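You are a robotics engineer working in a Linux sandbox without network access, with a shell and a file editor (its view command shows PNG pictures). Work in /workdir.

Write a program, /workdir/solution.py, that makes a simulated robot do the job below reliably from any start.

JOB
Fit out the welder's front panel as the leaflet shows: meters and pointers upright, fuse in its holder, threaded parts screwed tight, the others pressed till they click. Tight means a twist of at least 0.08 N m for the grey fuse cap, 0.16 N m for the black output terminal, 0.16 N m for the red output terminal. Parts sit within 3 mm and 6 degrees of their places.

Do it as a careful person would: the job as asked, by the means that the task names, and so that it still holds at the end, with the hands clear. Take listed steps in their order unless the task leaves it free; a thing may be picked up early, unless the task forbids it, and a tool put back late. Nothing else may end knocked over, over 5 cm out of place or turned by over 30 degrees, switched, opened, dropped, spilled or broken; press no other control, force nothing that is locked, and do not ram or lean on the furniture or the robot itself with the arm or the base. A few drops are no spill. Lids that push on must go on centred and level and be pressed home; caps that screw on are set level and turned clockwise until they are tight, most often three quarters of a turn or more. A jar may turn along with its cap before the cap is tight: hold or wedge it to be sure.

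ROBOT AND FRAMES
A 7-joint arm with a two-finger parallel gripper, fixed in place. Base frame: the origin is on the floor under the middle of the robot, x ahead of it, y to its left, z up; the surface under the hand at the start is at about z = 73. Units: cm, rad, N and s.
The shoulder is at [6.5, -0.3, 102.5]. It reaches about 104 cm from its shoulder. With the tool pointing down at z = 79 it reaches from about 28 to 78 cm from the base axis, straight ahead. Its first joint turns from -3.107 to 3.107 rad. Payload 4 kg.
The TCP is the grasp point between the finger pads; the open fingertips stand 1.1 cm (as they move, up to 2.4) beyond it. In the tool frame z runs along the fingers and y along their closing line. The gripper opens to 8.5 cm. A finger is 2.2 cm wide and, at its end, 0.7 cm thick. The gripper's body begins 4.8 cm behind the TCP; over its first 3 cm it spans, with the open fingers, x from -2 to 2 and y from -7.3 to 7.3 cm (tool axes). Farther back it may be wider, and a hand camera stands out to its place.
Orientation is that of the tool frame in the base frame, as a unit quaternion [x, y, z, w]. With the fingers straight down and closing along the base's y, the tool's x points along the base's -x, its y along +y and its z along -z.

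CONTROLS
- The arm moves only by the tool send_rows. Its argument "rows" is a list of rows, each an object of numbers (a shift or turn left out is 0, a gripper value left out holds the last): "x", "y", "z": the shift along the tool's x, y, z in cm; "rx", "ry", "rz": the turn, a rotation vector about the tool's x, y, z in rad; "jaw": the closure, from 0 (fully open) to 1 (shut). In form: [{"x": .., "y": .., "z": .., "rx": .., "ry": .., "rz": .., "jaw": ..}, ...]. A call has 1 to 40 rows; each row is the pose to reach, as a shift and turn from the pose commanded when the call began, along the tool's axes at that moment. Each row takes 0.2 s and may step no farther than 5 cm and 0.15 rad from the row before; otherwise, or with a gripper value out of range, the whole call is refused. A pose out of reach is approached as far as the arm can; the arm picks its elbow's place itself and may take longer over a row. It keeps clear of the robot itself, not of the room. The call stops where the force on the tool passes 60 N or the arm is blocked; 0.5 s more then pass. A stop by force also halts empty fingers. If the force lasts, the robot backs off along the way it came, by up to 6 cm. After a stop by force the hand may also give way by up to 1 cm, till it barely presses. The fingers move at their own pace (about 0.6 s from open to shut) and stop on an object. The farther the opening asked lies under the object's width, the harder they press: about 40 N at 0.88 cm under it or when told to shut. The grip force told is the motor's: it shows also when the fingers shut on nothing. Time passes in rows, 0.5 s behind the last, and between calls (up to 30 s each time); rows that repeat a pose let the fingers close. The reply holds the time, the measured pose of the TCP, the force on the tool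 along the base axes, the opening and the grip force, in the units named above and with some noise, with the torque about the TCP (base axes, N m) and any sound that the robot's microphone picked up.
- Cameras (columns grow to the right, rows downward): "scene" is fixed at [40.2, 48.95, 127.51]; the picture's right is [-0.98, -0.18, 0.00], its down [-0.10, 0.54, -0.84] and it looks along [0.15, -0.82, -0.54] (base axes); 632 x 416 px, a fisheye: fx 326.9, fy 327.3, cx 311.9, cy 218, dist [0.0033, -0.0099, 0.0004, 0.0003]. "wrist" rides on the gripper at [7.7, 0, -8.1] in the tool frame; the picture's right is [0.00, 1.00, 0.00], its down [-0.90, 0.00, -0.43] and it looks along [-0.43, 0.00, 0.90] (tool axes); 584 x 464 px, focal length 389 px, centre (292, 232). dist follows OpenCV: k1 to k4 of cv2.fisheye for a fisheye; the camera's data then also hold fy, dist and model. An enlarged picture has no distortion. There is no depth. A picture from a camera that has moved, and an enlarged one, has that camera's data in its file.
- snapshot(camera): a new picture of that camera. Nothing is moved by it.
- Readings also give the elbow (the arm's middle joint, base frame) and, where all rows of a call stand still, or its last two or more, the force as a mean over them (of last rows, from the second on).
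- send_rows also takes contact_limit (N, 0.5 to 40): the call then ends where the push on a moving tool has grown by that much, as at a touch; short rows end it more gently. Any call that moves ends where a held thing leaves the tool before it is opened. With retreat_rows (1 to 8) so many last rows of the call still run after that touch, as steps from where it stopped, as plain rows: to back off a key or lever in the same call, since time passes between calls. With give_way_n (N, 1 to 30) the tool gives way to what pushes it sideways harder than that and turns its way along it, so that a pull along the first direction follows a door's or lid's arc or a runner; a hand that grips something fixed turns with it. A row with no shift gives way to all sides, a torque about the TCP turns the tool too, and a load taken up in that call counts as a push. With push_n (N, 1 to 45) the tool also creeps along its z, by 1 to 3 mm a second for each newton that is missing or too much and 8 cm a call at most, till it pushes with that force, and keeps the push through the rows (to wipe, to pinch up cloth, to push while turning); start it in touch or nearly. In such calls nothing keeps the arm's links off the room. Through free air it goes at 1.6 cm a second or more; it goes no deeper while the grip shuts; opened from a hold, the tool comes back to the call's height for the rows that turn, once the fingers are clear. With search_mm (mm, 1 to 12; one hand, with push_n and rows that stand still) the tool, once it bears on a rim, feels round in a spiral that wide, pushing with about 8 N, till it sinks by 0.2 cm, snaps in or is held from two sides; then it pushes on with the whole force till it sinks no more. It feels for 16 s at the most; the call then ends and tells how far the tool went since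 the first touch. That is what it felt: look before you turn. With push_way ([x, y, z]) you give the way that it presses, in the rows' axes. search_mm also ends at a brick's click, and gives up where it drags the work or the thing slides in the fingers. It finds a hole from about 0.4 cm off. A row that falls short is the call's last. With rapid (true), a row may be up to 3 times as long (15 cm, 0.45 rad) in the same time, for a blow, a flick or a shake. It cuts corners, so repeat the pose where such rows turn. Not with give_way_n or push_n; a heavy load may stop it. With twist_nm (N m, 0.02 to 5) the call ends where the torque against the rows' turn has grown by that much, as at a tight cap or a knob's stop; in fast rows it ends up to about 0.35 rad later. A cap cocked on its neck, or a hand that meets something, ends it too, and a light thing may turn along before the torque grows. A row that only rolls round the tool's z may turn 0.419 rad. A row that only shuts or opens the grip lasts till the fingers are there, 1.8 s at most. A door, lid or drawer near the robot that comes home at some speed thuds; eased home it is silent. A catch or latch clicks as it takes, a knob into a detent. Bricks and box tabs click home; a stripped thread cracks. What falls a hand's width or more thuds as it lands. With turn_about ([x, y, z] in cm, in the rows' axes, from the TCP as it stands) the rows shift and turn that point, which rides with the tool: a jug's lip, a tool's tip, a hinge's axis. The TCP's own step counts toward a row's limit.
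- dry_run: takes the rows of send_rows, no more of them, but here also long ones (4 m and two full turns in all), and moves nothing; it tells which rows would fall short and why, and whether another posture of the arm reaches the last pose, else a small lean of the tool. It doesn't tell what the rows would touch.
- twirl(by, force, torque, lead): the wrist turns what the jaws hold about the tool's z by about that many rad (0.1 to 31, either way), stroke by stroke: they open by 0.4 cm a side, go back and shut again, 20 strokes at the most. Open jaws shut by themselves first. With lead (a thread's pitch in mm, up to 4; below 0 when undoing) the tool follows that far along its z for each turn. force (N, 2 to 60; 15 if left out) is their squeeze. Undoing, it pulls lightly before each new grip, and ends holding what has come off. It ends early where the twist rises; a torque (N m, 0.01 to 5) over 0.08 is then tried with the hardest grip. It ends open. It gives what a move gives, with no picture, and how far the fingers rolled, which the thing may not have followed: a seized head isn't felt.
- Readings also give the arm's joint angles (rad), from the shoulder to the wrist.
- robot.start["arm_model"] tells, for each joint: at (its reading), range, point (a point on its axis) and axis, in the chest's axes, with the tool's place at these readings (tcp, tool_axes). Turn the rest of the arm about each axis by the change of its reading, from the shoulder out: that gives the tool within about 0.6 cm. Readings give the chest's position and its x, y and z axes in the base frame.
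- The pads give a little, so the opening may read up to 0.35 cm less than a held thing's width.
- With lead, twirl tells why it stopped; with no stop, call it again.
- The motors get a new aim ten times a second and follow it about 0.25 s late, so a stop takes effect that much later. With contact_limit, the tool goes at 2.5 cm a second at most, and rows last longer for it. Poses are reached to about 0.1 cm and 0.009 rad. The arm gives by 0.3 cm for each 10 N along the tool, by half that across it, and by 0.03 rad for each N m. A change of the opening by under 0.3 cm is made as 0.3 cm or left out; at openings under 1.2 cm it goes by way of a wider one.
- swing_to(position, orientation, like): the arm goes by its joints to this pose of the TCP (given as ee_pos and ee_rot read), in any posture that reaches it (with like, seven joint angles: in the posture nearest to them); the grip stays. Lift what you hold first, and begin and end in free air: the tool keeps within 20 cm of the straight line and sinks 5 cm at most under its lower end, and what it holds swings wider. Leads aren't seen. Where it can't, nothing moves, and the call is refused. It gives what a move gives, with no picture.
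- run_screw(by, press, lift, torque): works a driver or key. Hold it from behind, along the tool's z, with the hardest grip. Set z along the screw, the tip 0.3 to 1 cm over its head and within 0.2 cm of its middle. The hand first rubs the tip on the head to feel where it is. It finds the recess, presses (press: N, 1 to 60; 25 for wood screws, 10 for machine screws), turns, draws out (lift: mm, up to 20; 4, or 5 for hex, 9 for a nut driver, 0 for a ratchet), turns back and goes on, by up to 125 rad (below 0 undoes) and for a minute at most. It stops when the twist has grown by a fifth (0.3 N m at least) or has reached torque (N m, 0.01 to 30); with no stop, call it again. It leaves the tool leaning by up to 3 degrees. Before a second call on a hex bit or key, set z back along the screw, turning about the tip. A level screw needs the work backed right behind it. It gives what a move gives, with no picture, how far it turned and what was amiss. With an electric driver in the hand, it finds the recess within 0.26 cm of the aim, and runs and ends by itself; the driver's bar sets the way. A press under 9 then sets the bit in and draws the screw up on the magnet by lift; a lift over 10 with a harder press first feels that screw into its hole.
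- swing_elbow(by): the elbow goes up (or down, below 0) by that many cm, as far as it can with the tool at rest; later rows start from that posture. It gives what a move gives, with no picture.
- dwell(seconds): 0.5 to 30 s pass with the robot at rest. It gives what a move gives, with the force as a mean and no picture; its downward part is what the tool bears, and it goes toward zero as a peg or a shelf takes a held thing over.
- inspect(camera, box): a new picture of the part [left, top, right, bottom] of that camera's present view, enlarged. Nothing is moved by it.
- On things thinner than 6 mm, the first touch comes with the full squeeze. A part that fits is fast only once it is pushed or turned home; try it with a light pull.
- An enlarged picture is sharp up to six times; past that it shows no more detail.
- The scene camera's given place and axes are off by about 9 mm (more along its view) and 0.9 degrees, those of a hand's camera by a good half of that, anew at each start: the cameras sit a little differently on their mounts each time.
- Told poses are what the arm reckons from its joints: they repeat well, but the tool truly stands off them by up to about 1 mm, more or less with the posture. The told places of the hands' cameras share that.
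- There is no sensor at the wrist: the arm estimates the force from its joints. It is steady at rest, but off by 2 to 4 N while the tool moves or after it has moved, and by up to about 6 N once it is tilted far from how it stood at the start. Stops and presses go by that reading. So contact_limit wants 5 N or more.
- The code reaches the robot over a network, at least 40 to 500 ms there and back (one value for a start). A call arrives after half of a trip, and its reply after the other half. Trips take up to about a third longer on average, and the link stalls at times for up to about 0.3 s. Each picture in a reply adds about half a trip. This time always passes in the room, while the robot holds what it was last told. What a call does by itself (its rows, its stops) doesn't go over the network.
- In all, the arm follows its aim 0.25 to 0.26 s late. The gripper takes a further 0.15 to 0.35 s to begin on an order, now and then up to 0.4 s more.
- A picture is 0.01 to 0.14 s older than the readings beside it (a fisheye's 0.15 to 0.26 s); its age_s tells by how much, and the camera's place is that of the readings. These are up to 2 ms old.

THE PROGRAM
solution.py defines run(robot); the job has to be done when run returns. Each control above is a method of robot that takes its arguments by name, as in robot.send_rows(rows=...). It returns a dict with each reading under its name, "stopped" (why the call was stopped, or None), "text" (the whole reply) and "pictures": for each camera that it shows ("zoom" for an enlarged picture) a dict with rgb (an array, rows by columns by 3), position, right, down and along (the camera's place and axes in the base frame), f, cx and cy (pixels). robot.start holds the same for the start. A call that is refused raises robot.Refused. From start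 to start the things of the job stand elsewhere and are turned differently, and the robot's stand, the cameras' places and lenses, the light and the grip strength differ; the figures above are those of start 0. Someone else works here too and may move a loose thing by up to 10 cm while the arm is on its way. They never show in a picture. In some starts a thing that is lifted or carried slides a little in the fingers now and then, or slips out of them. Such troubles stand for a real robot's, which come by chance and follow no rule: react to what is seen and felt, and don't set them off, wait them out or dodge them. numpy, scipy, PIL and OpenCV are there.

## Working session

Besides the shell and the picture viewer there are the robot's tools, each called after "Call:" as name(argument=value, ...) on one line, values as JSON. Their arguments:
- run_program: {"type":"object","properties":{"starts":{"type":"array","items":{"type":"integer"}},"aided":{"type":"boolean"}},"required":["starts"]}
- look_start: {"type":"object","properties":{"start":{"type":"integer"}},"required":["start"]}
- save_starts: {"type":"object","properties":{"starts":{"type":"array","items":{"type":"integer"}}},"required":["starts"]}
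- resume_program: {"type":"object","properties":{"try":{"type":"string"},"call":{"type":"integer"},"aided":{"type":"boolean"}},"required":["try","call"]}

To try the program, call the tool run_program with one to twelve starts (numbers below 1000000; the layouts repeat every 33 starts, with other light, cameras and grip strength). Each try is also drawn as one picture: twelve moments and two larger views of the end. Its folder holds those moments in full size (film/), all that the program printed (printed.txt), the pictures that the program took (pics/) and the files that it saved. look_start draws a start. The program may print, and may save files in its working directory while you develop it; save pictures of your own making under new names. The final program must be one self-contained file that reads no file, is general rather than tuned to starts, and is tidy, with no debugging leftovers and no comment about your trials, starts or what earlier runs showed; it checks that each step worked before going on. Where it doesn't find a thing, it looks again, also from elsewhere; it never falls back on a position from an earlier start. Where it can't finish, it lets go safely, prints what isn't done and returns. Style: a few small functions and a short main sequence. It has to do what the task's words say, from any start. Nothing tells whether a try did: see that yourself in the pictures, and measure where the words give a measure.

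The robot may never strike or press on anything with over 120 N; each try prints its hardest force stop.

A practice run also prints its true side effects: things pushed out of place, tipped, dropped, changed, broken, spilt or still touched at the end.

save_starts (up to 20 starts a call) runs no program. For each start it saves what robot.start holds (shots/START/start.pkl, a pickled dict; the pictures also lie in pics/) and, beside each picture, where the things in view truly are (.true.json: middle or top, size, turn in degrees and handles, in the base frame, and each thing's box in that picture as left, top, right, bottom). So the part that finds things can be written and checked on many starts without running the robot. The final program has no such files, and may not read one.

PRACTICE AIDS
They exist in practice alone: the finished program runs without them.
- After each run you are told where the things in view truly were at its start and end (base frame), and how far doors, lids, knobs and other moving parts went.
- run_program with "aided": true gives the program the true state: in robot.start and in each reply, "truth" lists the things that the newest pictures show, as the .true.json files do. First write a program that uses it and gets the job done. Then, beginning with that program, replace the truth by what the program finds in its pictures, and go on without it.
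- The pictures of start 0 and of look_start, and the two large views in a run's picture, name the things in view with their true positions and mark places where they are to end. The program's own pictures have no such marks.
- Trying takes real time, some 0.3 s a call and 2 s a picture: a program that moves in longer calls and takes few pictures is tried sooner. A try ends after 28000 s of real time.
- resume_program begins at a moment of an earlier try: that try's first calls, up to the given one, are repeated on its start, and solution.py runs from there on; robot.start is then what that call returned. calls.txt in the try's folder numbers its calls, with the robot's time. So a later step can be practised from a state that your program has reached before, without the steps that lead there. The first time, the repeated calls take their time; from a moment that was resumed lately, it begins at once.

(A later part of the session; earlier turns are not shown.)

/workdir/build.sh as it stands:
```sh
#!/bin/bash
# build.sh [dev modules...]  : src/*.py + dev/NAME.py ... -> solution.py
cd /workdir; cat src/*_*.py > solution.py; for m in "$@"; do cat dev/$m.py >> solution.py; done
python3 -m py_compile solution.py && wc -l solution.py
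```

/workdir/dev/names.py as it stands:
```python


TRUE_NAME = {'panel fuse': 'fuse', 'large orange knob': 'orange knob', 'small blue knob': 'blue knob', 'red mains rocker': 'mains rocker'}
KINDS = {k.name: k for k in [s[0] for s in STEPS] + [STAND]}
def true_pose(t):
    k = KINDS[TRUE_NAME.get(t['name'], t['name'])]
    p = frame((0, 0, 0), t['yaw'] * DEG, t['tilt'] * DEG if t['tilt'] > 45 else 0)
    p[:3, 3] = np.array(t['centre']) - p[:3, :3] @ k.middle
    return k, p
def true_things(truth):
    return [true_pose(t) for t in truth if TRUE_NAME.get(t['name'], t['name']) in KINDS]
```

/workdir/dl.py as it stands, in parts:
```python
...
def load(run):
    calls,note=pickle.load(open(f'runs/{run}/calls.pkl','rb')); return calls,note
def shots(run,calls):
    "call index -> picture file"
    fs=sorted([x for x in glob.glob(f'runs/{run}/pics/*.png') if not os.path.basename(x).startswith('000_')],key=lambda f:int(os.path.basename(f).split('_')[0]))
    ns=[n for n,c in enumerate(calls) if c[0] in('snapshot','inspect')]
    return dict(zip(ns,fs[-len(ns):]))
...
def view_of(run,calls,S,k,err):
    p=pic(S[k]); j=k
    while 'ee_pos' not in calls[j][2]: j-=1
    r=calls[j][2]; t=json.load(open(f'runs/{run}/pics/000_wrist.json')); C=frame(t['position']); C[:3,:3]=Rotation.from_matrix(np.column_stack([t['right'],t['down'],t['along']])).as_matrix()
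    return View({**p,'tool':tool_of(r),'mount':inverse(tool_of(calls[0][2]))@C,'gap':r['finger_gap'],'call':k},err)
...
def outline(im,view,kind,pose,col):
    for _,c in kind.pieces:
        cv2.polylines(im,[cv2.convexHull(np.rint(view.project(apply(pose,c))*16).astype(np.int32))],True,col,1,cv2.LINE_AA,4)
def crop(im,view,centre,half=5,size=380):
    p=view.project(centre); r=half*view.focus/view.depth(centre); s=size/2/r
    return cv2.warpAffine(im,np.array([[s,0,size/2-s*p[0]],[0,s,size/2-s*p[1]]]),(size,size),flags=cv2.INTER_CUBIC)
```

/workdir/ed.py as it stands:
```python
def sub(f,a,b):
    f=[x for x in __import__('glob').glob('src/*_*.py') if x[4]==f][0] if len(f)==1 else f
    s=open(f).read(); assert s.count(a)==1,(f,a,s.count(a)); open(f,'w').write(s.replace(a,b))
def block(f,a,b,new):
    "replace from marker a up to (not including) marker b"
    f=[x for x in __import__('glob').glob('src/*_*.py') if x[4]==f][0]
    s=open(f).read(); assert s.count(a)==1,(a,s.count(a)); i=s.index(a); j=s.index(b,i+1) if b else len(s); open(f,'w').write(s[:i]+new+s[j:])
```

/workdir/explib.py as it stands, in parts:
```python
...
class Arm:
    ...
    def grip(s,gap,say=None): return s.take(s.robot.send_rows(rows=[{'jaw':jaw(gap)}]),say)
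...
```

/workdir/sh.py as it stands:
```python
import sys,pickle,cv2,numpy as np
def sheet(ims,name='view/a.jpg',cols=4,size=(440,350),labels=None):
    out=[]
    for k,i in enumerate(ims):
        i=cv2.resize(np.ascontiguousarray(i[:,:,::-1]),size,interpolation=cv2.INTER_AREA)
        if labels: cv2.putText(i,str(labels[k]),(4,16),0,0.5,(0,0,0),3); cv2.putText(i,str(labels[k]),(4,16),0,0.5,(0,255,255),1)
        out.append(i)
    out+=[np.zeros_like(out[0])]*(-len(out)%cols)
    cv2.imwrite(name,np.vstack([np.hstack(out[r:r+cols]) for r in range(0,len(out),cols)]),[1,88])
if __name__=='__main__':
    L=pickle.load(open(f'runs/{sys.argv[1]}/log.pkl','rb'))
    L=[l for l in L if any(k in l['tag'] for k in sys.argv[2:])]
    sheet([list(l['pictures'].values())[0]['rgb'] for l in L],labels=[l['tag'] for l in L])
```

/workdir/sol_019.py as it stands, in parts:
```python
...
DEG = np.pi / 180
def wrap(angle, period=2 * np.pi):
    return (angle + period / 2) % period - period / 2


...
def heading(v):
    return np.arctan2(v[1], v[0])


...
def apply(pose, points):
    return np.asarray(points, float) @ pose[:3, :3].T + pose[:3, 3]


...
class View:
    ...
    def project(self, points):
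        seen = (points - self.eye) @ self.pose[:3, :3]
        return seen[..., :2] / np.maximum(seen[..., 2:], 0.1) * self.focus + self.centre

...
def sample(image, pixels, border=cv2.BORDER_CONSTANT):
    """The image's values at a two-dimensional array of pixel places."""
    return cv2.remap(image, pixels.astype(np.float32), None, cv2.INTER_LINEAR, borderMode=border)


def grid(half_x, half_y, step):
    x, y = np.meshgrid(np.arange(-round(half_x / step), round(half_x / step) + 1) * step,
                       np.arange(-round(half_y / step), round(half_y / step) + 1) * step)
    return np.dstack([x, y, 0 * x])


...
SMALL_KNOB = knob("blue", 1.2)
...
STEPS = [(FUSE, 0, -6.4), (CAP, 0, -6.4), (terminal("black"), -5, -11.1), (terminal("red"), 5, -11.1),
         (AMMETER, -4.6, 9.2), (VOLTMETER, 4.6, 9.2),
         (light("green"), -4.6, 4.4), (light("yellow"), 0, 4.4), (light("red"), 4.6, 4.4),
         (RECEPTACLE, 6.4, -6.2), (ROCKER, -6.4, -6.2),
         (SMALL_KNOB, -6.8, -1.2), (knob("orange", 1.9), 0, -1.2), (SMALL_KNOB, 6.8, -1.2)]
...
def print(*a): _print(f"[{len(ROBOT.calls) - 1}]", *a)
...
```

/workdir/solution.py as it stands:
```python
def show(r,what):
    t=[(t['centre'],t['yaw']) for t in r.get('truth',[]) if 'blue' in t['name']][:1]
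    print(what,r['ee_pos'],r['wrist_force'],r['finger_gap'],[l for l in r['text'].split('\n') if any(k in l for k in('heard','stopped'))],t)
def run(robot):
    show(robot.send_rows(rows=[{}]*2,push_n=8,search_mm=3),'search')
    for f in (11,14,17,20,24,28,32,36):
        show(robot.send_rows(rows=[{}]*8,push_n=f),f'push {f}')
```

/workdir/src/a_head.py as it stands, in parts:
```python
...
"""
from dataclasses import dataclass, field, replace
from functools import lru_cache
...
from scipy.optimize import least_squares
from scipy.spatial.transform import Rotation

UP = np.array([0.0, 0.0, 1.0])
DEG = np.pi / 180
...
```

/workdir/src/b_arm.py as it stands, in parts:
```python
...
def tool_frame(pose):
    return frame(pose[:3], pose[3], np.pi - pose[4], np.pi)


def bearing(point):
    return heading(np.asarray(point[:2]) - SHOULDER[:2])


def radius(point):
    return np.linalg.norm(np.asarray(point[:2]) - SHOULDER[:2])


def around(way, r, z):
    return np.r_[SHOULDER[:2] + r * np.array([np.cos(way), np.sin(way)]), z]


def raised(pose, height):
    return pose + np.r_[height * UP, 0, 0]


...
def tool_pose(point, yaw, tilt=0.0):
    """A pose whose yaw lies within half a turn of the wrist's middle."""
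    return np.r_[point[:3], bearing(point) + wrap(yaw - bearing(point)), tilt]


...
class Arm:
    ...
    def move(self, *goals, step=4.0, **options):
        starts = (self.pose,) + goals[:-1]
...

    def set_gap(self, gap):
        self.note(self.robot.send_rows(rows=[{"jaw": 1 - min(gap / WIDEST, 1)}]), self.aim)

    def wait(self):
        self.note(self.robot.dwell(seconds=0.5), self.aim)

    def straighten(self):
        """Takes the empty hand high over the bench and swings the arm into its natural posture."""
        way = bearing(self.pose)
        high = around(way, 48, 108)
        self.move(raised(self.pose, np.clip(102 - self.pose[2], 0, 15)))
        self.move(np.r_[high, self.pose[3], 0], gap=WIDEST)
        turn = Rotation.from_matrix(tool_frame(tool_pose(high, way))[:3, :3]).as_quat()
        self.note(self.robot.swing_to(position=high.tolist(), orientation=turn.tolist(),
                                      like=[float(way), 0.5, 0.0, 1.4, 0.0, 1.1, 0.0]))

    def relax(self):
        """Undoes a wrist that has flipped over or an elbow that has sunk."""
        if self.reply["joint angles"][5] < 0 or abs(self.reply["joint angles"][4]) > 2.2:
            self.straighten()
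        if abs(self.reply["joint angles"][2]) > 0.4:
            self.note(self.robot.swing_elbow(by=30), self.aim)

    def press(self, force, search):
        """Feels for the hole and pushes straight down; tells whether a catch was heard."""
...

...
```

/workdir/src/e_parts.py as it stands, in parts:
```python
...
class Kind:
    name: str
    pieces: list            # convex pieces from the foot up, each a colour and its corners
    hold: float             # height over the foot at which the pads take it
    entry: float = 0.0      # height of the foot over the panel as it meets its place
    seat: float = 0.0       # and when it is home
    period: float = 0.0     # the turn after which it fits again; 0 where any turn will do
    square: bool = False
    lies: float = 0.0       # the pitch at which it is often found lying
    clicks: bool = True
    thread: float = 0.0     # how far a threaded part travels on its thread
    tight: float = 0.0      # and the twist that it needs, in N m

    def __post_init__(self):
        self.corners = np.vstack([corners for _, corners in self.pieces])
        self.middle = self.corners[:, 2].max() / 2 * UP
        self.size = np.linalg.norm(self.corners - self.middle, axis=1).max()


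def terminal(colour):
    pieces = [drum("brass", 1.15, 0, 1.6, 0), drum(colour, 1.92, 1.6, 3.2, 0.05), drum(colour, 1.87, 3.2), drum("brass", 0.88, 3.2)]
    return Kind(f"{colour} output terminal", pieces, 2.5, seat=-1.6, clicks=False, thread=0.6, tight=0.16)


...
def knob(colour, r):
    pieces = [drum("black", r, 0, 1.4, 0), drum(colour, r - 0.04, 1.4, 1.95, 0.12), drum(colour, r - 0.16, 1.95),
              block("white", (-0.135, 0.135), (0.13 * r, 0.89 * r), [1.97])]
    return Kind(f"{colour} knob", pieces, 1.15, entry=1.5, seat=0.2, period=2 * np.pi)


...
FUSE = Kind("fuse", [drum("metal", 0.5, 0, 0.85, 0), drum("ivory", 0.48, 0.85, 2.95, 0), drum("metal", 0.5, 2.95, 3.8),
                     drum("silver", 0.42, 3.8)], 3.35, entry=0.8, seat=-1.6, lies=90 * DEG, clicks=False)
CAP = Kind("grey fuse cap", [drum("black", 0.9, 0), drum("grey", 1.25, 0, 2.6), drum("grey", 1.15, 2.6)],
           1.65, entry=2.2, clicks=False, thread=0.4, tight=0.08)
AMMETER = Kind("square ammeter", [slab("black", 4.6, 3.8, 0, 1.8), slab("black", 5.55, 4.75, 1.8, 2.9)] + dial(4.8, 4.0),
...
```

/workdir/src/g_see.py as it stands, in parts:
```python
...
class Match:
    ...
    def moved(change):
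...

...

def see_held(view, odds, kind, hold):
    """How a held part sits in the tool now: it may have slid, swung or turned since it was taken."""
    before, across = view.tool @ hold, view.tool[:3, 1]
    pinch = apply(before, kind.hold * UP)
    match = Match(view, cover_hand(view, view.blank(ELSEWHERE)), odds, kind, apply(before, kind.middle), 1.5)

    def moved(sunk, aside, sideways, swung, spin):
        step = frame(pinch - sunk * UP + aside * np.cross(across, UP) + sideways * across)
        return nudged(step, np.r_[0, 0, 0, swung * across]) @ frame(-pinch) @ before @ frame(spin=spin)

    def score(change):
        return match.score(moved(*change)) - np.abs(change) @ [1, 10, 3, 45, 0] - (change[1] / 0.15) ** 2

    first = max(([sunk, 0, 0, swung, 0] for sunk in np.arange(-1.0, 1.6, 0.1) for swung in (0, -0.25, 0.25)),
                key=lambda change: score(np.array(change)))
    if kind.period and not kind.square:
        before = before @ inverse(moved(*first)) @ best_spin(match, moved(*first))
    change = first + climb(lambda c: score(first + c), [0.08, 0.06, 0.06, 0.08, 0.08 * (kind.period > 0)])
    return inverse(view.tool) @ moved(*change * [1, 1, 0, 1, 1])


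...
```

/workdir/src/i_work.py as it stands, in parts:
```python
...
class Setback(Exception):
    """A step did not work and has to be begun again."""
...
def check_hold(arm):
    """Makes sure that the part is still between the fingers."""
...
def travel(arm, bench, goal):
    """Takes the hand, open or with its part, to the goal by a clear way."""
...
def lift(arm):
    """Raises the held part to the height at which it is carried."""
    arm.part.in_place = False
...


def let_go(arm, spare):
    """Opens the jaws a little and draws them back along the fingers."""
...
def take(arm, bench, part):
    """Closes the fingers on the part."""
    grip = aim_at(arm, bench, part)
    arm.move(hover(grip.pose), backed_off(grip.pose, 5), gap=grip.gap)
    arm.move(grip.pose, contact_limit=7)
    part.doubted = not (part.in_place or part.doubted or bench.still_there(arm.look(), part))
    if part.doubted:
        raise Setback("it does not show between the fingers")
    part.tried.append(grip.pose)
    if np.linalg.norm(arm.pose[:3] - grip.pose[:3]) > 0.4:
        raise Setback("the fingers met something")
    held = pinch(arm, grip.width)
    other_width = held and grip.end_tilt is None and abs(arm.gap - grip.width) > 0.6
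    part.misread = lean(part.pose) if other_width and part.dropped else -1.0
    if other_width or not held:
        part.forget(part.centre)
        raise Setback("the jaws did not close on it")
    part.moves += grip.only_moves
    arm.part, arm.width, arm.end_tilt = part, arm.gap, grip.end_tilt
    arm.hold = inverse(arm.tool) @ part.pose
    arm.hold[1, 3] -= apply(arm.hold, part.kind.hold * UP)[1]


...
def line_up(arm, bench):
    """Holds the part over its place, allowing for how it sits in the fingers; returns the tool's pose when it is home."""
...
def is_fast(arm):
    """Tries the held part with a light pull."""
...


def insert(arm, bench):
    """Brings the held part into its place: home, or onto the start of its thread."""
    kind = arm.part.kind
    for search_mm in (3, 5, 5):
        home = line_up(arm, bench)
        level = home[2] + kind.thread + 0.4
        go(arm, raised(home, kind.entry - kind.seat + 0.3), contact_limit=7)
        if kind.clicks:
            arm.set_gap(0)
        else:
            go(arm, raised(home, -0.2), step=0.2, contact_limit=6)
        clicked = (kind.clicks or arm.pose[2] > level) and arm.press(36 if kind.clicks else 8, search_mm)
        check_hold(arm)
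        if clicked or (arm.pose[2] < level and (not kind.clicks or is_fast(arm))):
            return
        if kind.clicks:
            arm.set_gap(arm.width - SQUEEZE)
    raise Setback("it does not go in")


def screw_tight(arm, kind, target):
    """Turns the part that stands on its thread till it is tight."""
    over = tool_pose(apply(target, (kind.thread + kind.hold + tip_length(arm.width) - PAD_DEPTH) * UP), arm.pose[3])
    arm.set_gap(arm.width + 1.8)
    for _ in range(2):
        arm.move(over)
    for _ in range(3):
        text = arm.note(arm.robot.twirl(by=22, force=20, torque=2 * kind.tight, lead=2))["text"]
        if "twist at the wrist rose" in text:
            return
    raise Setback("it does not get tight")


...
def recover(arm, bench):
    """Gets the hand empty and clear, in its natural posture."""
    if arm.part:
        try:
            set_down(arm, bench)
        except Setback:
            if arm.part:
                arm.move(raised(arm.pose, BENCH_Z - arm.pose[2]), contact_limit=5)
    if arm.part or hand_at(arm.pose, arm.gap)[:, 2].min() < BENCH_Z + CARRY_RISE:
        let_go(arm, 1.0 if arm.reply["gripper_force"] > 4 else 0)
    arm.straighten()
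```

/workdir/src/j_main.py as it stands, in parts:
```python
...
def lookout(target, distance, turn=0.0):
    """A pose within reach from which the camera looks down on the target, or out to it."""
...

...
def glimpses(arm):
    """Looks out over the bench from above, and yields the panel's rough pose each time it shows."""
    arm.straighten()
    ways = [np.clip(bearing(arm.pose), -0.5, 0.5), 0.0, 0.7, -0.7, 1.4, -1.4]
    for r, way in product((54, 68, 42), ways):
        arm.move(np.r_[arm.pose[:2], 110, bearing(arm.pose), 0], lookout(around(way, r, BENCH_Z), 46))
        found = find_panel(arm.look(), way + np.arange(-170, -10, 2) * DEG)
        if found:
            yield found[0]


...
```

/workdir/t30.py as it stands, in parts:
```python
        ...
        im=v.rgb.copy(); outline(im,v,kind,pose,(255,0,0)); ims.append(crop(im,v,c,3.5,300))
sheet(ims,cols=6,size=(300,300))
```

Call:
resume_program(try="019_start12", call=375, aided=true)

```text
start 12: the program ran to its end; ended at 915 s after 9 calls; force stops 0; side effects: panel force is still touched; picture: runs/021_start12/film.png
truly, at the start (base frame, cm): panel fuse middle [46.0, 27.0, 74.9], turned -166.0 degrees; square ammeter middle [56.2, 44.1, 74.5], turned 110.0 degrees; round voltmeter middle [33.8, -10.4, 74.5], turned -47.0 degrees; green pilot light middle [70.7, -15.8, 74.1], turned 90.0 degrees; yellow pilot light middle [68.8, 50.6, 74.1], turned -74.0 degrees; red pilot light middle [50.4, 34.7, 74.1], turned -74.0 degrees; large orange knob middle [45.2, -13.2, 74.0], turned -28.0 degrees; small blue knob middle [44.2, -6.6, 74.0], turned 165.0 degrees; small blue knob middle [31.7, 12.0, 74.0], turned -11.0 degrees; red mains rocker middle [64.2, 33.5, 74.5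], turned 140.0 degrees; remote receptacle middle [35.9, 40.0, 74.3], turned 173.0 degrees; grey fuse cap middle [31.9, -3.4, 74.3], turned 112.0 degrees; black output terminal middle [64.3, 39.7, 74.6], turned -86.0 degrees; red output terminal middle [29.9, -18.4, 74.6], turned -37.0 degrees; panel leaflet middle [80.8, 10.1, 86.3], turned -85.0 degrees
truly, at the end (base frame, cm): round voltmeter middle [59.7, 7.9, 76.7], turned -90.0 degrees; yellow pilot light middle [54.9, 12.5, 77.2], turned -166.0 degrees; red pilot light middle [54.9, 7.9, 77.2], turned 163.0 degrees; large orange knob middle [49.3, 12.5, 78.2], turned -90.0 degrees; small blue knob middle [49.3, 5.7, 78.2], turned -96.0 degrees; small blue knob middle [49.3, 19.3, 78.2], turned -91.0 degrees; red mains rocker middle [44.3, 18.9, 76.9], turned -91.0 degrees; remote receptacle middle [44.3, 6.1, 76.9], turned 172.0 degrees; grey fuse cap middle [44.1, 12.5, 78.3], turned 115.0 degrees; black output terminal middle [39.4, 17.5, 77.0], turned -83.0 degrees; red output terminal middle [39.4, 7.5, 77.0], turned -34.0 degrees; fuse stand middle [37.0, 32.5, 73.8], turned -90.0 degrees; panel leaflet middle [80.8, 10.1, 86.3], turned -85.0 degrees
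search [49.29, 5.55, 80.3] [-4.2, -1.9, 2.0] 2.4 ['stopped in row 2: it sank and bears again, or is held from two sides; the commanded pose is now the measured one'] [([49.3, 5.7, 78.3], -90.0)]
push 11 [49.34, 5.55, 80.28] [-6.3, -2.8, 10.0] 2.4 [] [([49.3, 5.7, 78.3], -90.0)]
push 14 [49.33, 5.54, 80.27] [-7.3, -2.9, 14.0] 2.4 [] [([49.3, 5.7, 78.3], -90.0)]
push 17 [49.33, 5.54, 80.25] [-8.0, -3.1, 16.1] 2.4 [] [([49.3, 5.7, 78.3], -90.0)]
push 20 [49.31, 5.52, 80.17] [-9.3, -2.0, 20.9] 2.4 ['heard: snap'] [([49.3, 5.7, 78.2], -91.0)]
push 24 [49.32, 5.52, 80.16] [-10.1, -2.2, 24.9] 2.4 [] [([49.3, 5.7, 78.2], -91.0)]
push 28 [49.3, 5.55, 79.94] [-10.9, -2.6, 25.6] 2.35 [] [([49.3, 5.7, 78.2], -92.0)]
push 32 [49.29, 5.56, 79.39] [-11.3, -0.8, 31.7] 2.35 [] [([49.3, 5.7, 78.2], -96.0)]
push 36 [49.29, 5.56, 79.38] [-12.3, -1.0, 35.5] 2.35 [] [([49.3, 5.7, 78.2], -96.0)]
```

```bash
cd /workdir; export OMP_NUM_THREADS=1
cat > t34.py <<'E'
from dl import *
def pointer_turn(view, kind, pose):
    r = kind.corners[:, 0].max()
    cells = grid(0.4, 0.27 * r, 0.02) + [0, 0.51 * r, kind.corners[:, 2].max()]
    white = sample(view.rgb.min(2).astype(np.float32), view.project(apply(pose, cells)))
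    low, high = np.percentile(white, [30, 90])
    ink = np.clip((white - low) / (high - low + 1), 0.25, 0.75) - 0.25
    middles = (ink * cells[..., 0]).sum(1) / (ink.sum(1) + 1e-6)
    return -np.arctan(np.polyfit(cells[:, 0, 1], middles, 1, w=ink.sum(1))[0]),white
E0=[];ims=[]
for run in sys.argv[1:]:
    calls,note=load(run); cal=[m[2][0] for m in note if m[0]=='calibrate']
    if not cal: continue
    S=shots(run,calls); out=[]
    for m in note:
        if m[0]=='see_held' and 'knob' in m[2][0]:
            k=m[1]; v=view_of(run,calls,S,k,cal[0][0]); kind=[s[0] for s in STEPS if s[0].name==m[2][0]][0]
            T=[t for t in calls[k][2].get('truth',[]) if m[2][0].split()[0] in t['name'] and 'knob' in t['name']]
            y=min(T,key=lambda t:np.linalg.norm(np.array(t['centre'])-v.tool[:3,3]))['yaw']
            pose=v.tool@m[2][2]; e=wrap(heading(pose[:3,0])-y*DEG)/DEG; t,w=pointer_turn(v,kind,pose)
            E0.append((e,e+t/DEG,kind is SMALL_KNOB)); out.append(f'{e:+.1f}>{e+t/DEG:+.1f}')
            if len(ims)<24: ims.append(crop(v.rgb,v,apply(pose,[0,0,1.95]),2.2,240))
    print(run,*out)
E0=np.array(E0)
for s in (0,1): print(s,E0[E0[:,2]==s,:2].mean(0).round(2),E0[E0[:,2]==s,:2].std(0).round(2))
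sheet(ims,cols=8,size=(240,240))
E
python3 t34.py $(cd runs; ls -d 017* 018* 019*)
```

```text
017_start22 -0.9>+4.6 -0.4>-0.5 -0.4>-0.6
017_start29 +1.5>+0.4 +0.7>+0.3 +0.5>-0.6
017_start3 +0.8>-0.4 -1.1>-0.8 -2.2>-0.8
017_start7 -0.5>-0.1 -0.6>-0.2 -0.7>-1.0
018_start0 +0.5>+0.5 -0.2>+0.4 -1.9>-0.1
018_start10
018_start2 +1.0>+0.4 -0.1>-0.4 +2.7>-0.6
018_start4 -2.9>-0.4 +0.1>+0.0 -0.7>+0.1
018_start5
018_start6
018_start8 +1.1>-0.1 -1.1>-0.5 -0.1>-0.0
019_start10 +1.4>-0.5 +0.6>+0.5 -0.2>-0.0
019_start11 +0.3>+0.1 +0.3>+0.4 -3.1>-0.2
019_start12 +1.7>+0.6 +1.0>+0.5 +1.2>+0.9
019_start19 +0.9>-0.2 +0.5>+0.7 -0.2>+0.1
019_start25 -0.8>-0.5 +1.0>-0.6 +1.2>-0.2
019_start30 -2.0>-0.6 -0.1>-0.2 -1.3>-1.1
019_start5 +0.6>+0.1 +1.4>+0.1 +1.7>+0.1
019_start6 -1.8>+4.0 +0.8>+0.1 -1.5>-4.4
019_start9 -2.1>-0.2 -0.9>-0.5 -0.4>-0.0
0 [ 0.11 -0.03] [0.74 0.45]
1 [-0.2  -0.01] [1.42 1.37]
```

```bash
cd /workdir; export OMP_NUM_THREADS=1; python3 - <<'E'
s=open('t34.py').read()
s=s.replace("if len(ims)<24: ims.append(crop(v.rgb,v,apply(pose,[0,0,1.95]),2.2,240))","if abs(e+t/DEG)>1: im=v.rgb.copy(); outline(im,v,kind,pose,(255,0,0)); ims+=[crop(x,v,apply(pose,[0,0,1.95]),2.2,300) for x in (v.rgb,im)]+[cv2.resize(np.dstack([w]*3).astype(np.uint8),(300,300))]").replace("cols=8,size=(240,240)","cols=6,size=(300,300)")
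open('t34.py','w').write(s)
E
python3 t34.py 017_start22 019_start6 >/dev/null
```

```text
(no output)
```

View /workdir/view/a.jpg

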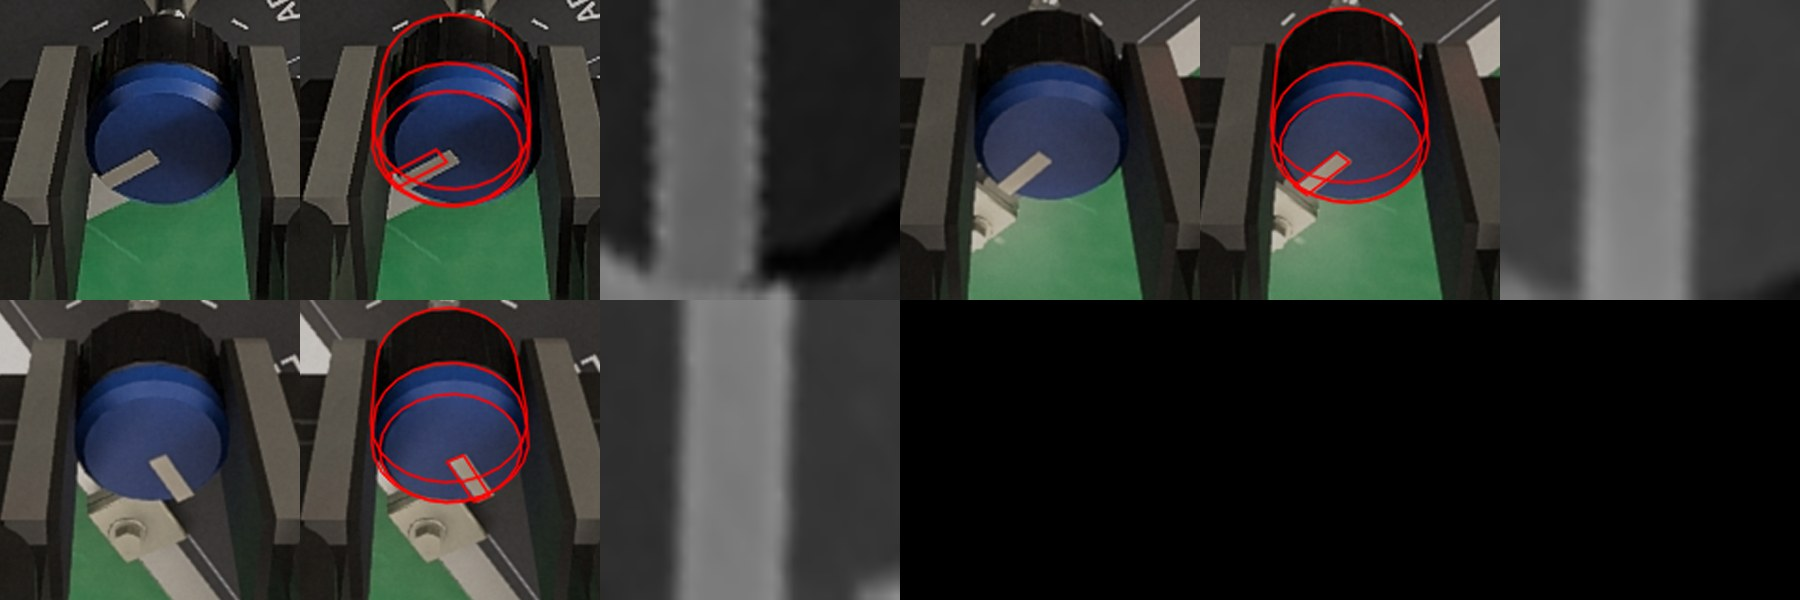

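```bash
cd /workdir; export OMP_NUM_THREADS=1; cat > e.py <<'E'
from ed import *
sub('g','def see_held(','''def pointer_turn(view, kind, pose):
    """How far a knob's white pointer is turned from where the pose has it."""
    r, _, top = kind.corners.max(0)
    cells = grid(0.4, 0.25 * r, 0.02) + [0, 0.49 * r, top]
    white = sample(view.rgb.min(2).astype(np.float32), view.project(apply(pose, cells)))
    low, high = np.percentile(white, [30, 85])
    ink = np.clip((white - low) / (high - low + 1), 0.25, 0.75) - 0.25
    widths = ink.sum(1) + 1e-6
    clean = np.abs(widths / np.sort(widths)[len(widths) // 2] - 1) < 0.1
    if clean.mean() < 0.6:
        return 0.0
    return np.clip(-theilslopes(((ink * cells[..., 0]).sum(1) / widths)[clean], cells[clean, 0, 1])[0], -0.1, 0.1)


def see_held(''')
sub('g','''    return inverse(view.tool) @ moved(*change * [1, 1, 0, 1, 1])''','''    if kind.pointer:
        change[4] += pointer_turn(view, kind, moved(*change))
    return inverse(view.tool) @ moved(*change * [1, 1, 0, 1, 1])''')
sub('a','import Rotation\n','import Rotation\nfrom scipy.stats import theilslopes\n')
sub('e','''    clicks: bool = True
''','''    pointer: bool = False
    click: float = 36.0     # the push, in N, with which it is clicked home; 0 if it has no catch
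''')
sub('e','clicks=False, thread=0.6','click=0, thread=0.6')
sub('e','lies=90 * DEG, clicks=False','lies=90 * DEG, click=0')
sub('e','entry=2.2, clicks=False','entry=2.2, click=0')
sub('e','seat=0.2, period=2 * np.pi)','seat=0.2, period=2 * np.pi, pointer=True, click=23)')
block('i','    for search_mm in (3, 5, 5):','    raise Setback("it does not go in")','''    for search_mm, harder in ((3, 0), (5, 5), (5, 8)):
        home = line_up(arm, bench)
        level = home[2] + kind.thread + 0.4
        go(arm, raised(home, kind.entry - kind.seat + 0.3), contact_limit=7)
        if kind.click:
            arm.set_gap(0)
        else:
            go(arm, raised(home, -0.2), step=0.2, contact_limit=6)
        clicked = (kind.click or arm.pose[2] > level) and arm.press(kind.click + harder if kind.click else 8, search_mm)
        check_hold(arm)
        if clicked or (arm.pose[2] < level and (not kind.click or is_fast(arm))):
            return
        if kind.click:
            arm.set_gap(arm.width - SQUEEZE)
''')
s=open('t34.py').read(); i=s.index('def pointer_turn'); j=s.index('E0=[]'); s=s[:i]+s[j:]
s=s.replace('t,w=pointer_turn','w=np.zeros((2,2)); t=pointer_turn').replace('\nsheet(ims','\nims and sheet(ims'); open('t34.py','w').write(s)
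E
python3 e.py; python3 t34.py $(cd runs; ls -d 017* 018* 019*) | tr '\n' ' ' | sed 's/0[0-9]*_start[0-9]*//g'
```

```text
 -0.9>+0.3 -0.4>-0.4 -0.4>-0.6  +1.5>+0.2 +0.7>+0.3 +0.5>-0.6  +0.8>-0.5 -1.1>-0.8 -2.2>-0.7  -0.5>-0.2 -0.6>-0.2 -0.7>-0.7  +0.5>+0.7 -0.2>+0.4 -1.9>-0.1   +1.0>+0.5 -0.1>-0.4 +2.7>-0.5  -2.9>-0.4 +0.1>-0.0 -0.7>+0.0    +1.1>-0.0 -1.1>-0.5 -0.1>-0.0  +1.4>-0.3 +0.6>+0.5 -0.2>-0.1  +0.3>+0.1 +0.3>+0.4 -3.1>-0.2  +1.7>+0.5 +1.0>+0.5 +1.2>+0.8  +0.9>-0.2 +0.5>+0.7 -0.2>+0.1  -0.8>-0.6 +1.0>-0.5 +1.2>-0.1  -2.0>-0.6 -0.1>-0.2 -1.3>-1.2  +0.6>+0.1 +1.4>+0.1 +1.7>-0.0  -1.8>-0.1 +0.8>+0.2 -1.5>+0.4  -2.1>-0.2 -0.9>-0.5 -0.4>+0.2 0 [ 0.11 -0.03] [0.74 0.44] 1 [-0.2  -0.11] [1.42 0.42] 
```

```bash
cd /workdir; export OMP_NUM_THREADS=1; cat > e.py <<'E'
from ed import *
block('b','    def straighten(self):','    def relax','''    def straighten(self):
        """Takes the empty hand high over the bench and swings the arm into its natural posture, if it finds a way."""
        first = bearing(self.pose)
        self.move(raised(self.pose, np.clip(102 - self.pose[2], 0, 15)))
        self.move(np.r_[around(first, 48, 108), self.pose[3], 0], gap=WIDEST)
        for way in (first, 0.6 * first, first - 0.4, first + 0.4):
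            pose = tool_pose(around(way, 48, 108), way)
            turn = Rotation.from_matrix(tool_frame(pose)[:3, :3]).as_quat()
            with suppress(self.robot.Refused):
                return self.note(self.robot.swing_to(position=pose[:3].tolist(), orientation=turn.tolist(),
                                                     like=[float(way), 0.5, 0.0, 1.4, 0.0, 1.1, 0.0]))

''')
sub('a','from dataclasses','from contextlib import suppress\nfrom dataclasses')
block('j','    arm.straighten()\n    ways','        found = find_panel','''    first = 0.55 * bearing(arm.pose)
    arm.straighten()
    for turn, r in ((0, 54), (1, 54), (2, 54), (1, 70), (0, 70), (-1, 70), (-2, 54), (-1, 54), (0, 42)):
        way = first + 0.6 * turn
        arm.move(np.r_[arm.pose[:2], 108, arm.pose[3:]], lookout(around(way, r, BENCH_Z), 46))
''')
E
python3 e.py; cat > t35.py <<'E'
"where slips happened"
from dl import *
for run in sys.argv[1:]:
    calls,note=load(run); grips=0; out=[]
    for i,c in enumerate(calls):
        if 'pinch' in c[3]: t0=c[2]['time_s']; grips+='pinch' not in calls[i-1][3]
        if 'held thing left' in c[2].get('text',''):
            name=c[3].split('|')[0]; T=[t for x in calls[i+1:i+6] for t in x[2].get('truth',[]) if TRUE_NAME.get(t['name'],t['name'])==name]
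            out.append(f"{name.split()[-1]} {c[3].split('|')[1][:14]} {c[2]['time_s']-t0:.0f}s d{np.linalg.norm(np.array(T[-1]['centre'][:2])-c[2]['ee_pos'][:2]):.0f} tilt{T[-1]['tilt']};" if T else name)
    print(run,grips,*out)
E
python3 t35.py $(cd runs; ls -d 016* 017* 018* 019*) | awk 'NF>2'
cat > dev/drop.py <<'E'


_take = take
_rng = np.random.default_rng()
def take(arm, bench, part):
    _take(arm, bench, part)
    if getattr(part, 'tested', False) or arm.end_tilt is not None: return
    part.tested = True
    lift(arm)
    spots = bench.spots(part)
    spot = min(spots, key=lambda s: abs(radius(s) - 55) + 0.15 * np.linalg.norm(s[:2] - arm.pose[:2]) + _rng.uniform(0, 3))
    side = _rng.choice([-1, 1])
    travel(arm, bench, tool_pose(spot + 9 * UP, bearing(spot) + side * 1.1, _rng.uniform(25, 60) * DEG))
    arm.set_gap(WIDEST); arm.wait(); arm.wait()
    T = [t for t in arm.reply.get('truth', []) if TRUE_NAME.get(t['name'], t['name']) == part.kind.name]
    print('DROPPED', part.kind.name, [(t['centre'], t['tilt']) for t in T])
    check_hold(arm)
_work_on = work_on
def work_on(arm, bench, part):
    try:
        if not _work_on(arm, bench, part): print('GAVE UP', part.kind.name)
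    except Missing as m:
        print('GAVE UP', m)
    return True
E
cat dev/names.py | head -20; ./build.sh log names drop
```

```text
016_start22 7 cap travel<set_dow 6s d14 tilt0;
016_start29 28 light lift<line_up<i 1s d0 tilt0; rocker let_go<recover 5s d0 tilt0; rocker lift<set_down 2s d0 tilt0;
017_start29 24 receptacle lift<line_up<i 2s d0 tilt0; receptacle travel<line_up 3s d14 tilt73;
017_start3 26 ammeter lift<line_up<i 1s d2 tilt0; light set_gap<pinch< 0s d35 tilt0;
018_start0 18 light set_gap<pinch< 0s d40 tilt2;
018_start10 25 receptacle lift<line_up<i 1s d6 tilt180; receptacle lift<set_down 1s d1 tilt180;
018_start5 17 light set_gap<pinch< 0s d33 tilt0;
018_start8 22 terminal lift<line_up<i 1s d2 tilt63;
019_start10 18 light set_gap<pinch< 0s d34 tilt0;
019_start12 20 light set_gap<pinch< 0s d32 tilt1;
019_start19 31 light set_gap<pinch< 0s d7 tilt96; light lift<line_up<i 2s d7 tilt96; light set_gap<pinch< 0s d2 tilt96; light lift<line_up<i 1s d3 tilt96; light travel<line_up 3s d5 tilt90;
019_start30 23 light set_gap<pinch< 0s d30 tilt0;
019_start6 22 light set_gap<pinch< 0s d19 tilt0;
019_start9 21 light travel<set_dow 4s d7 tilt96; light set_down 7s d3 tilt96;


TRUE_NAME = {'panel fuse': 'fuse', 'large orange knob': 'orange knob', 'small blue knob': 'blue knob', 'red mains rocker': 'mains rocker'}
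KINDS = {k.name: k for k in [s[0] for s in STEPS] + [STAND]}
def true_pose(t):
    k = KINDS[TRUE_NAME.get(t['name'], t['name'])]
    p = frame((0, 0, 0), t['yaw'] * DEG, t['tilt'] * DEG if t['tilt'] > 45 else 0)
    p[:3, 3] = np.array(t['centre']) - p[:3, :3] @ k.middle
    return k, p
def true_things(truth):
    return [true_pose(t) for t in truth if TRUE_NAME.get(t['name'], t['name']) in KINDS]
1500 solution.py
```

```bash
cd /workdir; export OMP_NUM_THREADS=1; python3 tr.py 019_start19 268 312 | cut -c1-165;  python3 - <<'E'
import pickle
for run in ('019_start10','019_start12','019_start30'):
    c,n=pickle.load(open(f'runs/{run}/calls.pkl','rb'))
    for i,x in enumerate(c):
        if 'held thing left' in x[2].get('text',''):
            for j in (i-2,i,i+1,i+2):
                r=c[j][2]; print(j,c[j][3][:40],c[j][1].get('rows',[{}])[0].get('jaw'),r.get('finger_gap'),r.get('gripper_force'),r.get('ee_pos'),[(t['centre'],t['tilt']) for t in r.get('truth',[]) if t['name']==x[3].split('|')[0]])
E
```

```text
   grip [55.28 37.59 76.86] [-23.   0.] 2.2 None
269 take t746 [55.22 37.6 81.85] y-23 t-0 g3.81 Fz-1  T[55.4 37.6 74.4] 152 0 
270 take t749 [55.28 37.58 76.81] y-23 t-0 g3.81 Fz0  T[55.4 37.6 74.4] 152 0 
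272 set_gap t751 [55.3 37.59 76.83] y-23 t-0 g2.53 Fz-0 stop 1: the held thing left the to T[55.4 37.5 74.4] 152 0 
273 set_gap t752 [55.32 37.66 76.9] y-23 t-0 g2.00 Fz3  T[55.4 37.6 74.4] 151 0 
274 lift t754 [55.28 37.66 84.07] y-23 t-0 g1.52 Fz0 stop 3: the held thing left the to T[57.0 43.1 74.6] 177 139 
275 wait t755 [55.29 37.65 84.07] y-23 t-0 g1.47 Fz0  T[57.4 44.6 74.1] 165 96 
276 straighten t756 [55.28 37.61 99.14] y-23 t-0 g1.47 Fz-0  T[57.4 44.6 74.1] 165 96 
277 straighten t758 [44.07 29.07 107.93] y-23 t0 g8.48 Fz2  T[57.4 44.6 74.1] 165 96 
278 straighten t762 [44.14 29.15 108.02] y37 t-0 g8.51 Fz1  T[57.4 44.6 74.1] 165 96 
279 search t764 [52.52 35.56 94.48] y37 t26 g8.51 Fz1  T[57.4 44.6 74.1] 165 96 
   grip [57.01 43.12 75.76] [-106.  -36.] 2.2 60
281 aim_at t772 [55.71 38.6 82.19] y-106 t-36 g8.51 Fz0  T[57.4 44.6 74.1] 165 96 
   grip [57.02 43.36 75.76] [-106.  -36.] 2.2 60
283 take t774 [56.25 40.5 79.81] y-106 t-36 g3.81 Fz0  T[57.4 44.6 74.1] 165 96 
284 take t777 [57.0 43.38 75.71] y-106 t-36 g3.81 Fz-0  T[57.4 44.6 74.1] 165 96 
286 set_gap t778 [57.03 43.35 75.76] y-106 t-36 g2.21 Fz-0  T[57.4 44.6 74.2] 166 96 
287 lift t780 [57.08 43.37 82.99] y-106 t-36 g2.21 Fz-1  T[57.4 44.7 81.4] 166 96 
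288 set_down t786 [53.93 40.63 79.83] y-22 t60 g2.21 Fz2  T[55.5 40.0 78.6] -134 1 
289 set_down t787 [53.8 40.61 77.57] y-21 t60 g2.21 Fz2  T[55.3 40.0 76.3] -134 1 
290 set_down t790 [53.81 40.65 75.59] y-21 t60 g2.21 Fz3 stop 11: the force on the tool cha T[55.4 40.1 74.4] -134 1 
291 wait t791 [53.81 40.64 75.59] y-21 t60 g2.21 Fz2  T[55.4 40.0 74.4] -134 1 
292 set_gap t792 [53.81 40.64 75.59] y-21 t60 g3.76 Fz2  T[55.4 40.1 74.4] -134 0 
293 let_go t793 [47.33 43.11 79.6] y-21 t60 g3.76 Fz-0  T[55.4 40.1 74.4] -134 0 
   grip [55.5  40.   76.86] [-21.   0.] 2.2 None
294 relax t796 [47.36 43.17 79.61] y-21 t60 g3.76 Fz2  T[55.4 40.1 74.4] -134 0 
295 aim_at t798 [55.5 40.03 84.88] y-21 t-0 g8.51 Fz-0  T[55.4 40.1 74.4] -134 0 
   grip [55.21 40.1  76.86] [-21.   0.] 2.2 None
297 take t801 [55.19 40.12 81.87] y-22 t-0 g3.84 Fz0  T[55.4 40.1 74.4] -134 0 
298 take t804 [55.2 40.05 76.86] y-21 t-0 g3.84 Fz-0  T[55.4 40.1 74.4] -134 0 
300 set_gap t806 [55.23 40.07 76.88] y-21 t-0 g2.00 Fz-0  T[55.4 40.0 74.4] -134 0 
301 set_gap t807 [55.24 40.07 76.82] y-21 t-0 g2.24 Fz-0 stop 1: the held thing left the to T[55.4 40.0 74.4] -134 0 
302 let_go t808 [55.25 40.05 84.86] y-21 t-0 g2.00 Fz0  T[55.4 40.0 82.3] -134 0 
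303 straighten t810 [55.24 40.11 99.91] y-21 t-0 g2.00 Fz1  T[55.3 40.1 97.4] -134 0 
304 straighten t811 [43.21 30.25 107.94] y-21 t0 g8.51 Fz0 heard: thud T[53.8 36.9 74.4] -142 57 
305 straighten t816 [43.22 30.25 107.99] y39 t-0 g8.51 Fz1  T[54.2 38.0 74.1] 146 96 
306 search t817 [52.58 38.03 94.48] y39 t25 g8.51 Fz1  T[54.2 38.0 74.1] 146 96 
   grip [54.41 38.74 75.57] [72.  0.] 2.2 0.0
308 aim_at t822 [54.44 38.82 83.59] y72 t0 g8.51 Fz1  T[54.2 38.0 74.1] 146 96 
   grip [54.37 38.67 75.57] [72.  0.] 2.2 0.0
310 take t824 [54.42 38.68 80.61] y72 t0 g3.81 Fz-0  T[54.2 38.0 74.1] 146 96 
311 take t827 [54.37 38.72 75.56] y72 t0 g3.81 Fz0  T[54.2 38.0 74.1] 146 96 
196 yellow pilot light|look<take None None None None [([32.6, 48.3, 74.4], 0)]
198 yellow pilot light|set_gap<pinch<take 0.8235294117647056 2.0 21.8 [32.56, 48.25, 76.88] [([32.6, 48.3, 74.4], 0)]
199 yellow pilot light|lift<line_up<insert None 2.0 17.3 [32.58, 48.25, 84.1] [([32.6, 48.3, 81.6], 0)]
200 yellow pilot light|travel<line_up<insert None 2.0 17.8 [58.18, 26.47, 84.22] [([58.2, 26.5, 81.7], 0)]
185 green pilot light|take None 3.79 0.0 [65.38, -12.58, 76.85] [([65.5, -12.5, 74.4], 0)]
187 green pilot light|set_gap<pinch<take 0.7823529411764719 1.99 4.4 [65.37, -12.58, 76.89] [([65.5, -12.4, 74.4], 0)]
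188 green pilot light|set_gap<pinch<take 0.8235294117647072 1.99 19.0 [65.38, -12.58, 76.89] [([65.5, -12.4, 74.4], 0)]
189 green pilot light|lift<line_up<insert None 1.99 18.6 [65.43, -12.57, 84.03] [([65.5, -12.4, 81.5], 0)]
192 green pilot light|take None 3.85 0.0 [60.53, -12.4, 76.82] [([60.6, -12.4, 74.4], 0)]
194 green pilot light|set_gap<pinch<take 0.7823529411764703 2.21 2.4 [60.54, -12.43, 76.89] [([60.6, -12.4, 74.4], 0)]
195 green pilot light|set_gap<pinch<take 0.8235294117647056 2.0 18.5 [60.54, -12.42, 76.89] [([60.6, -12.4, 74.4], 0)]
196 green pilot light|lift<line_up<insert None 2.0 19.3 [60.51, -12.39, 84.08] [([60.5, -12.4, 81.6], 0)]
```

```bash
cd /workdir; export OMP_NUM_THREADS=1; cat > e.py <<'E'
from ed import *
sub('b','''        self.note(self.robot.send_rows(rows=[{"jaw": 1 - min(gap / WIDEST, 1)}]), self.aim)
''','''        for _ in range(3):
            if not self.note(self.robot.send_rows(rows=[{"jaw": 1 - min(gap / WIDEST, 1)}]), self.aim)["stopped"]:
                return
''')
sub('i','''    if other_width or not held:
''','''    if other_width or not held:
        arm.set_gap(grip.gap)
''')
sub('i','''        let_go(arm, 1.0 if arm.reply["gripper_force"] > 4 else 0)''','''        let_go(arm, 1.0 if arm.part or arm.reply["gripper_force"] > 4 else 0)''')
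E
python3 e.py; ./build.sh log names drop
```

```text
1503 solution.py
```

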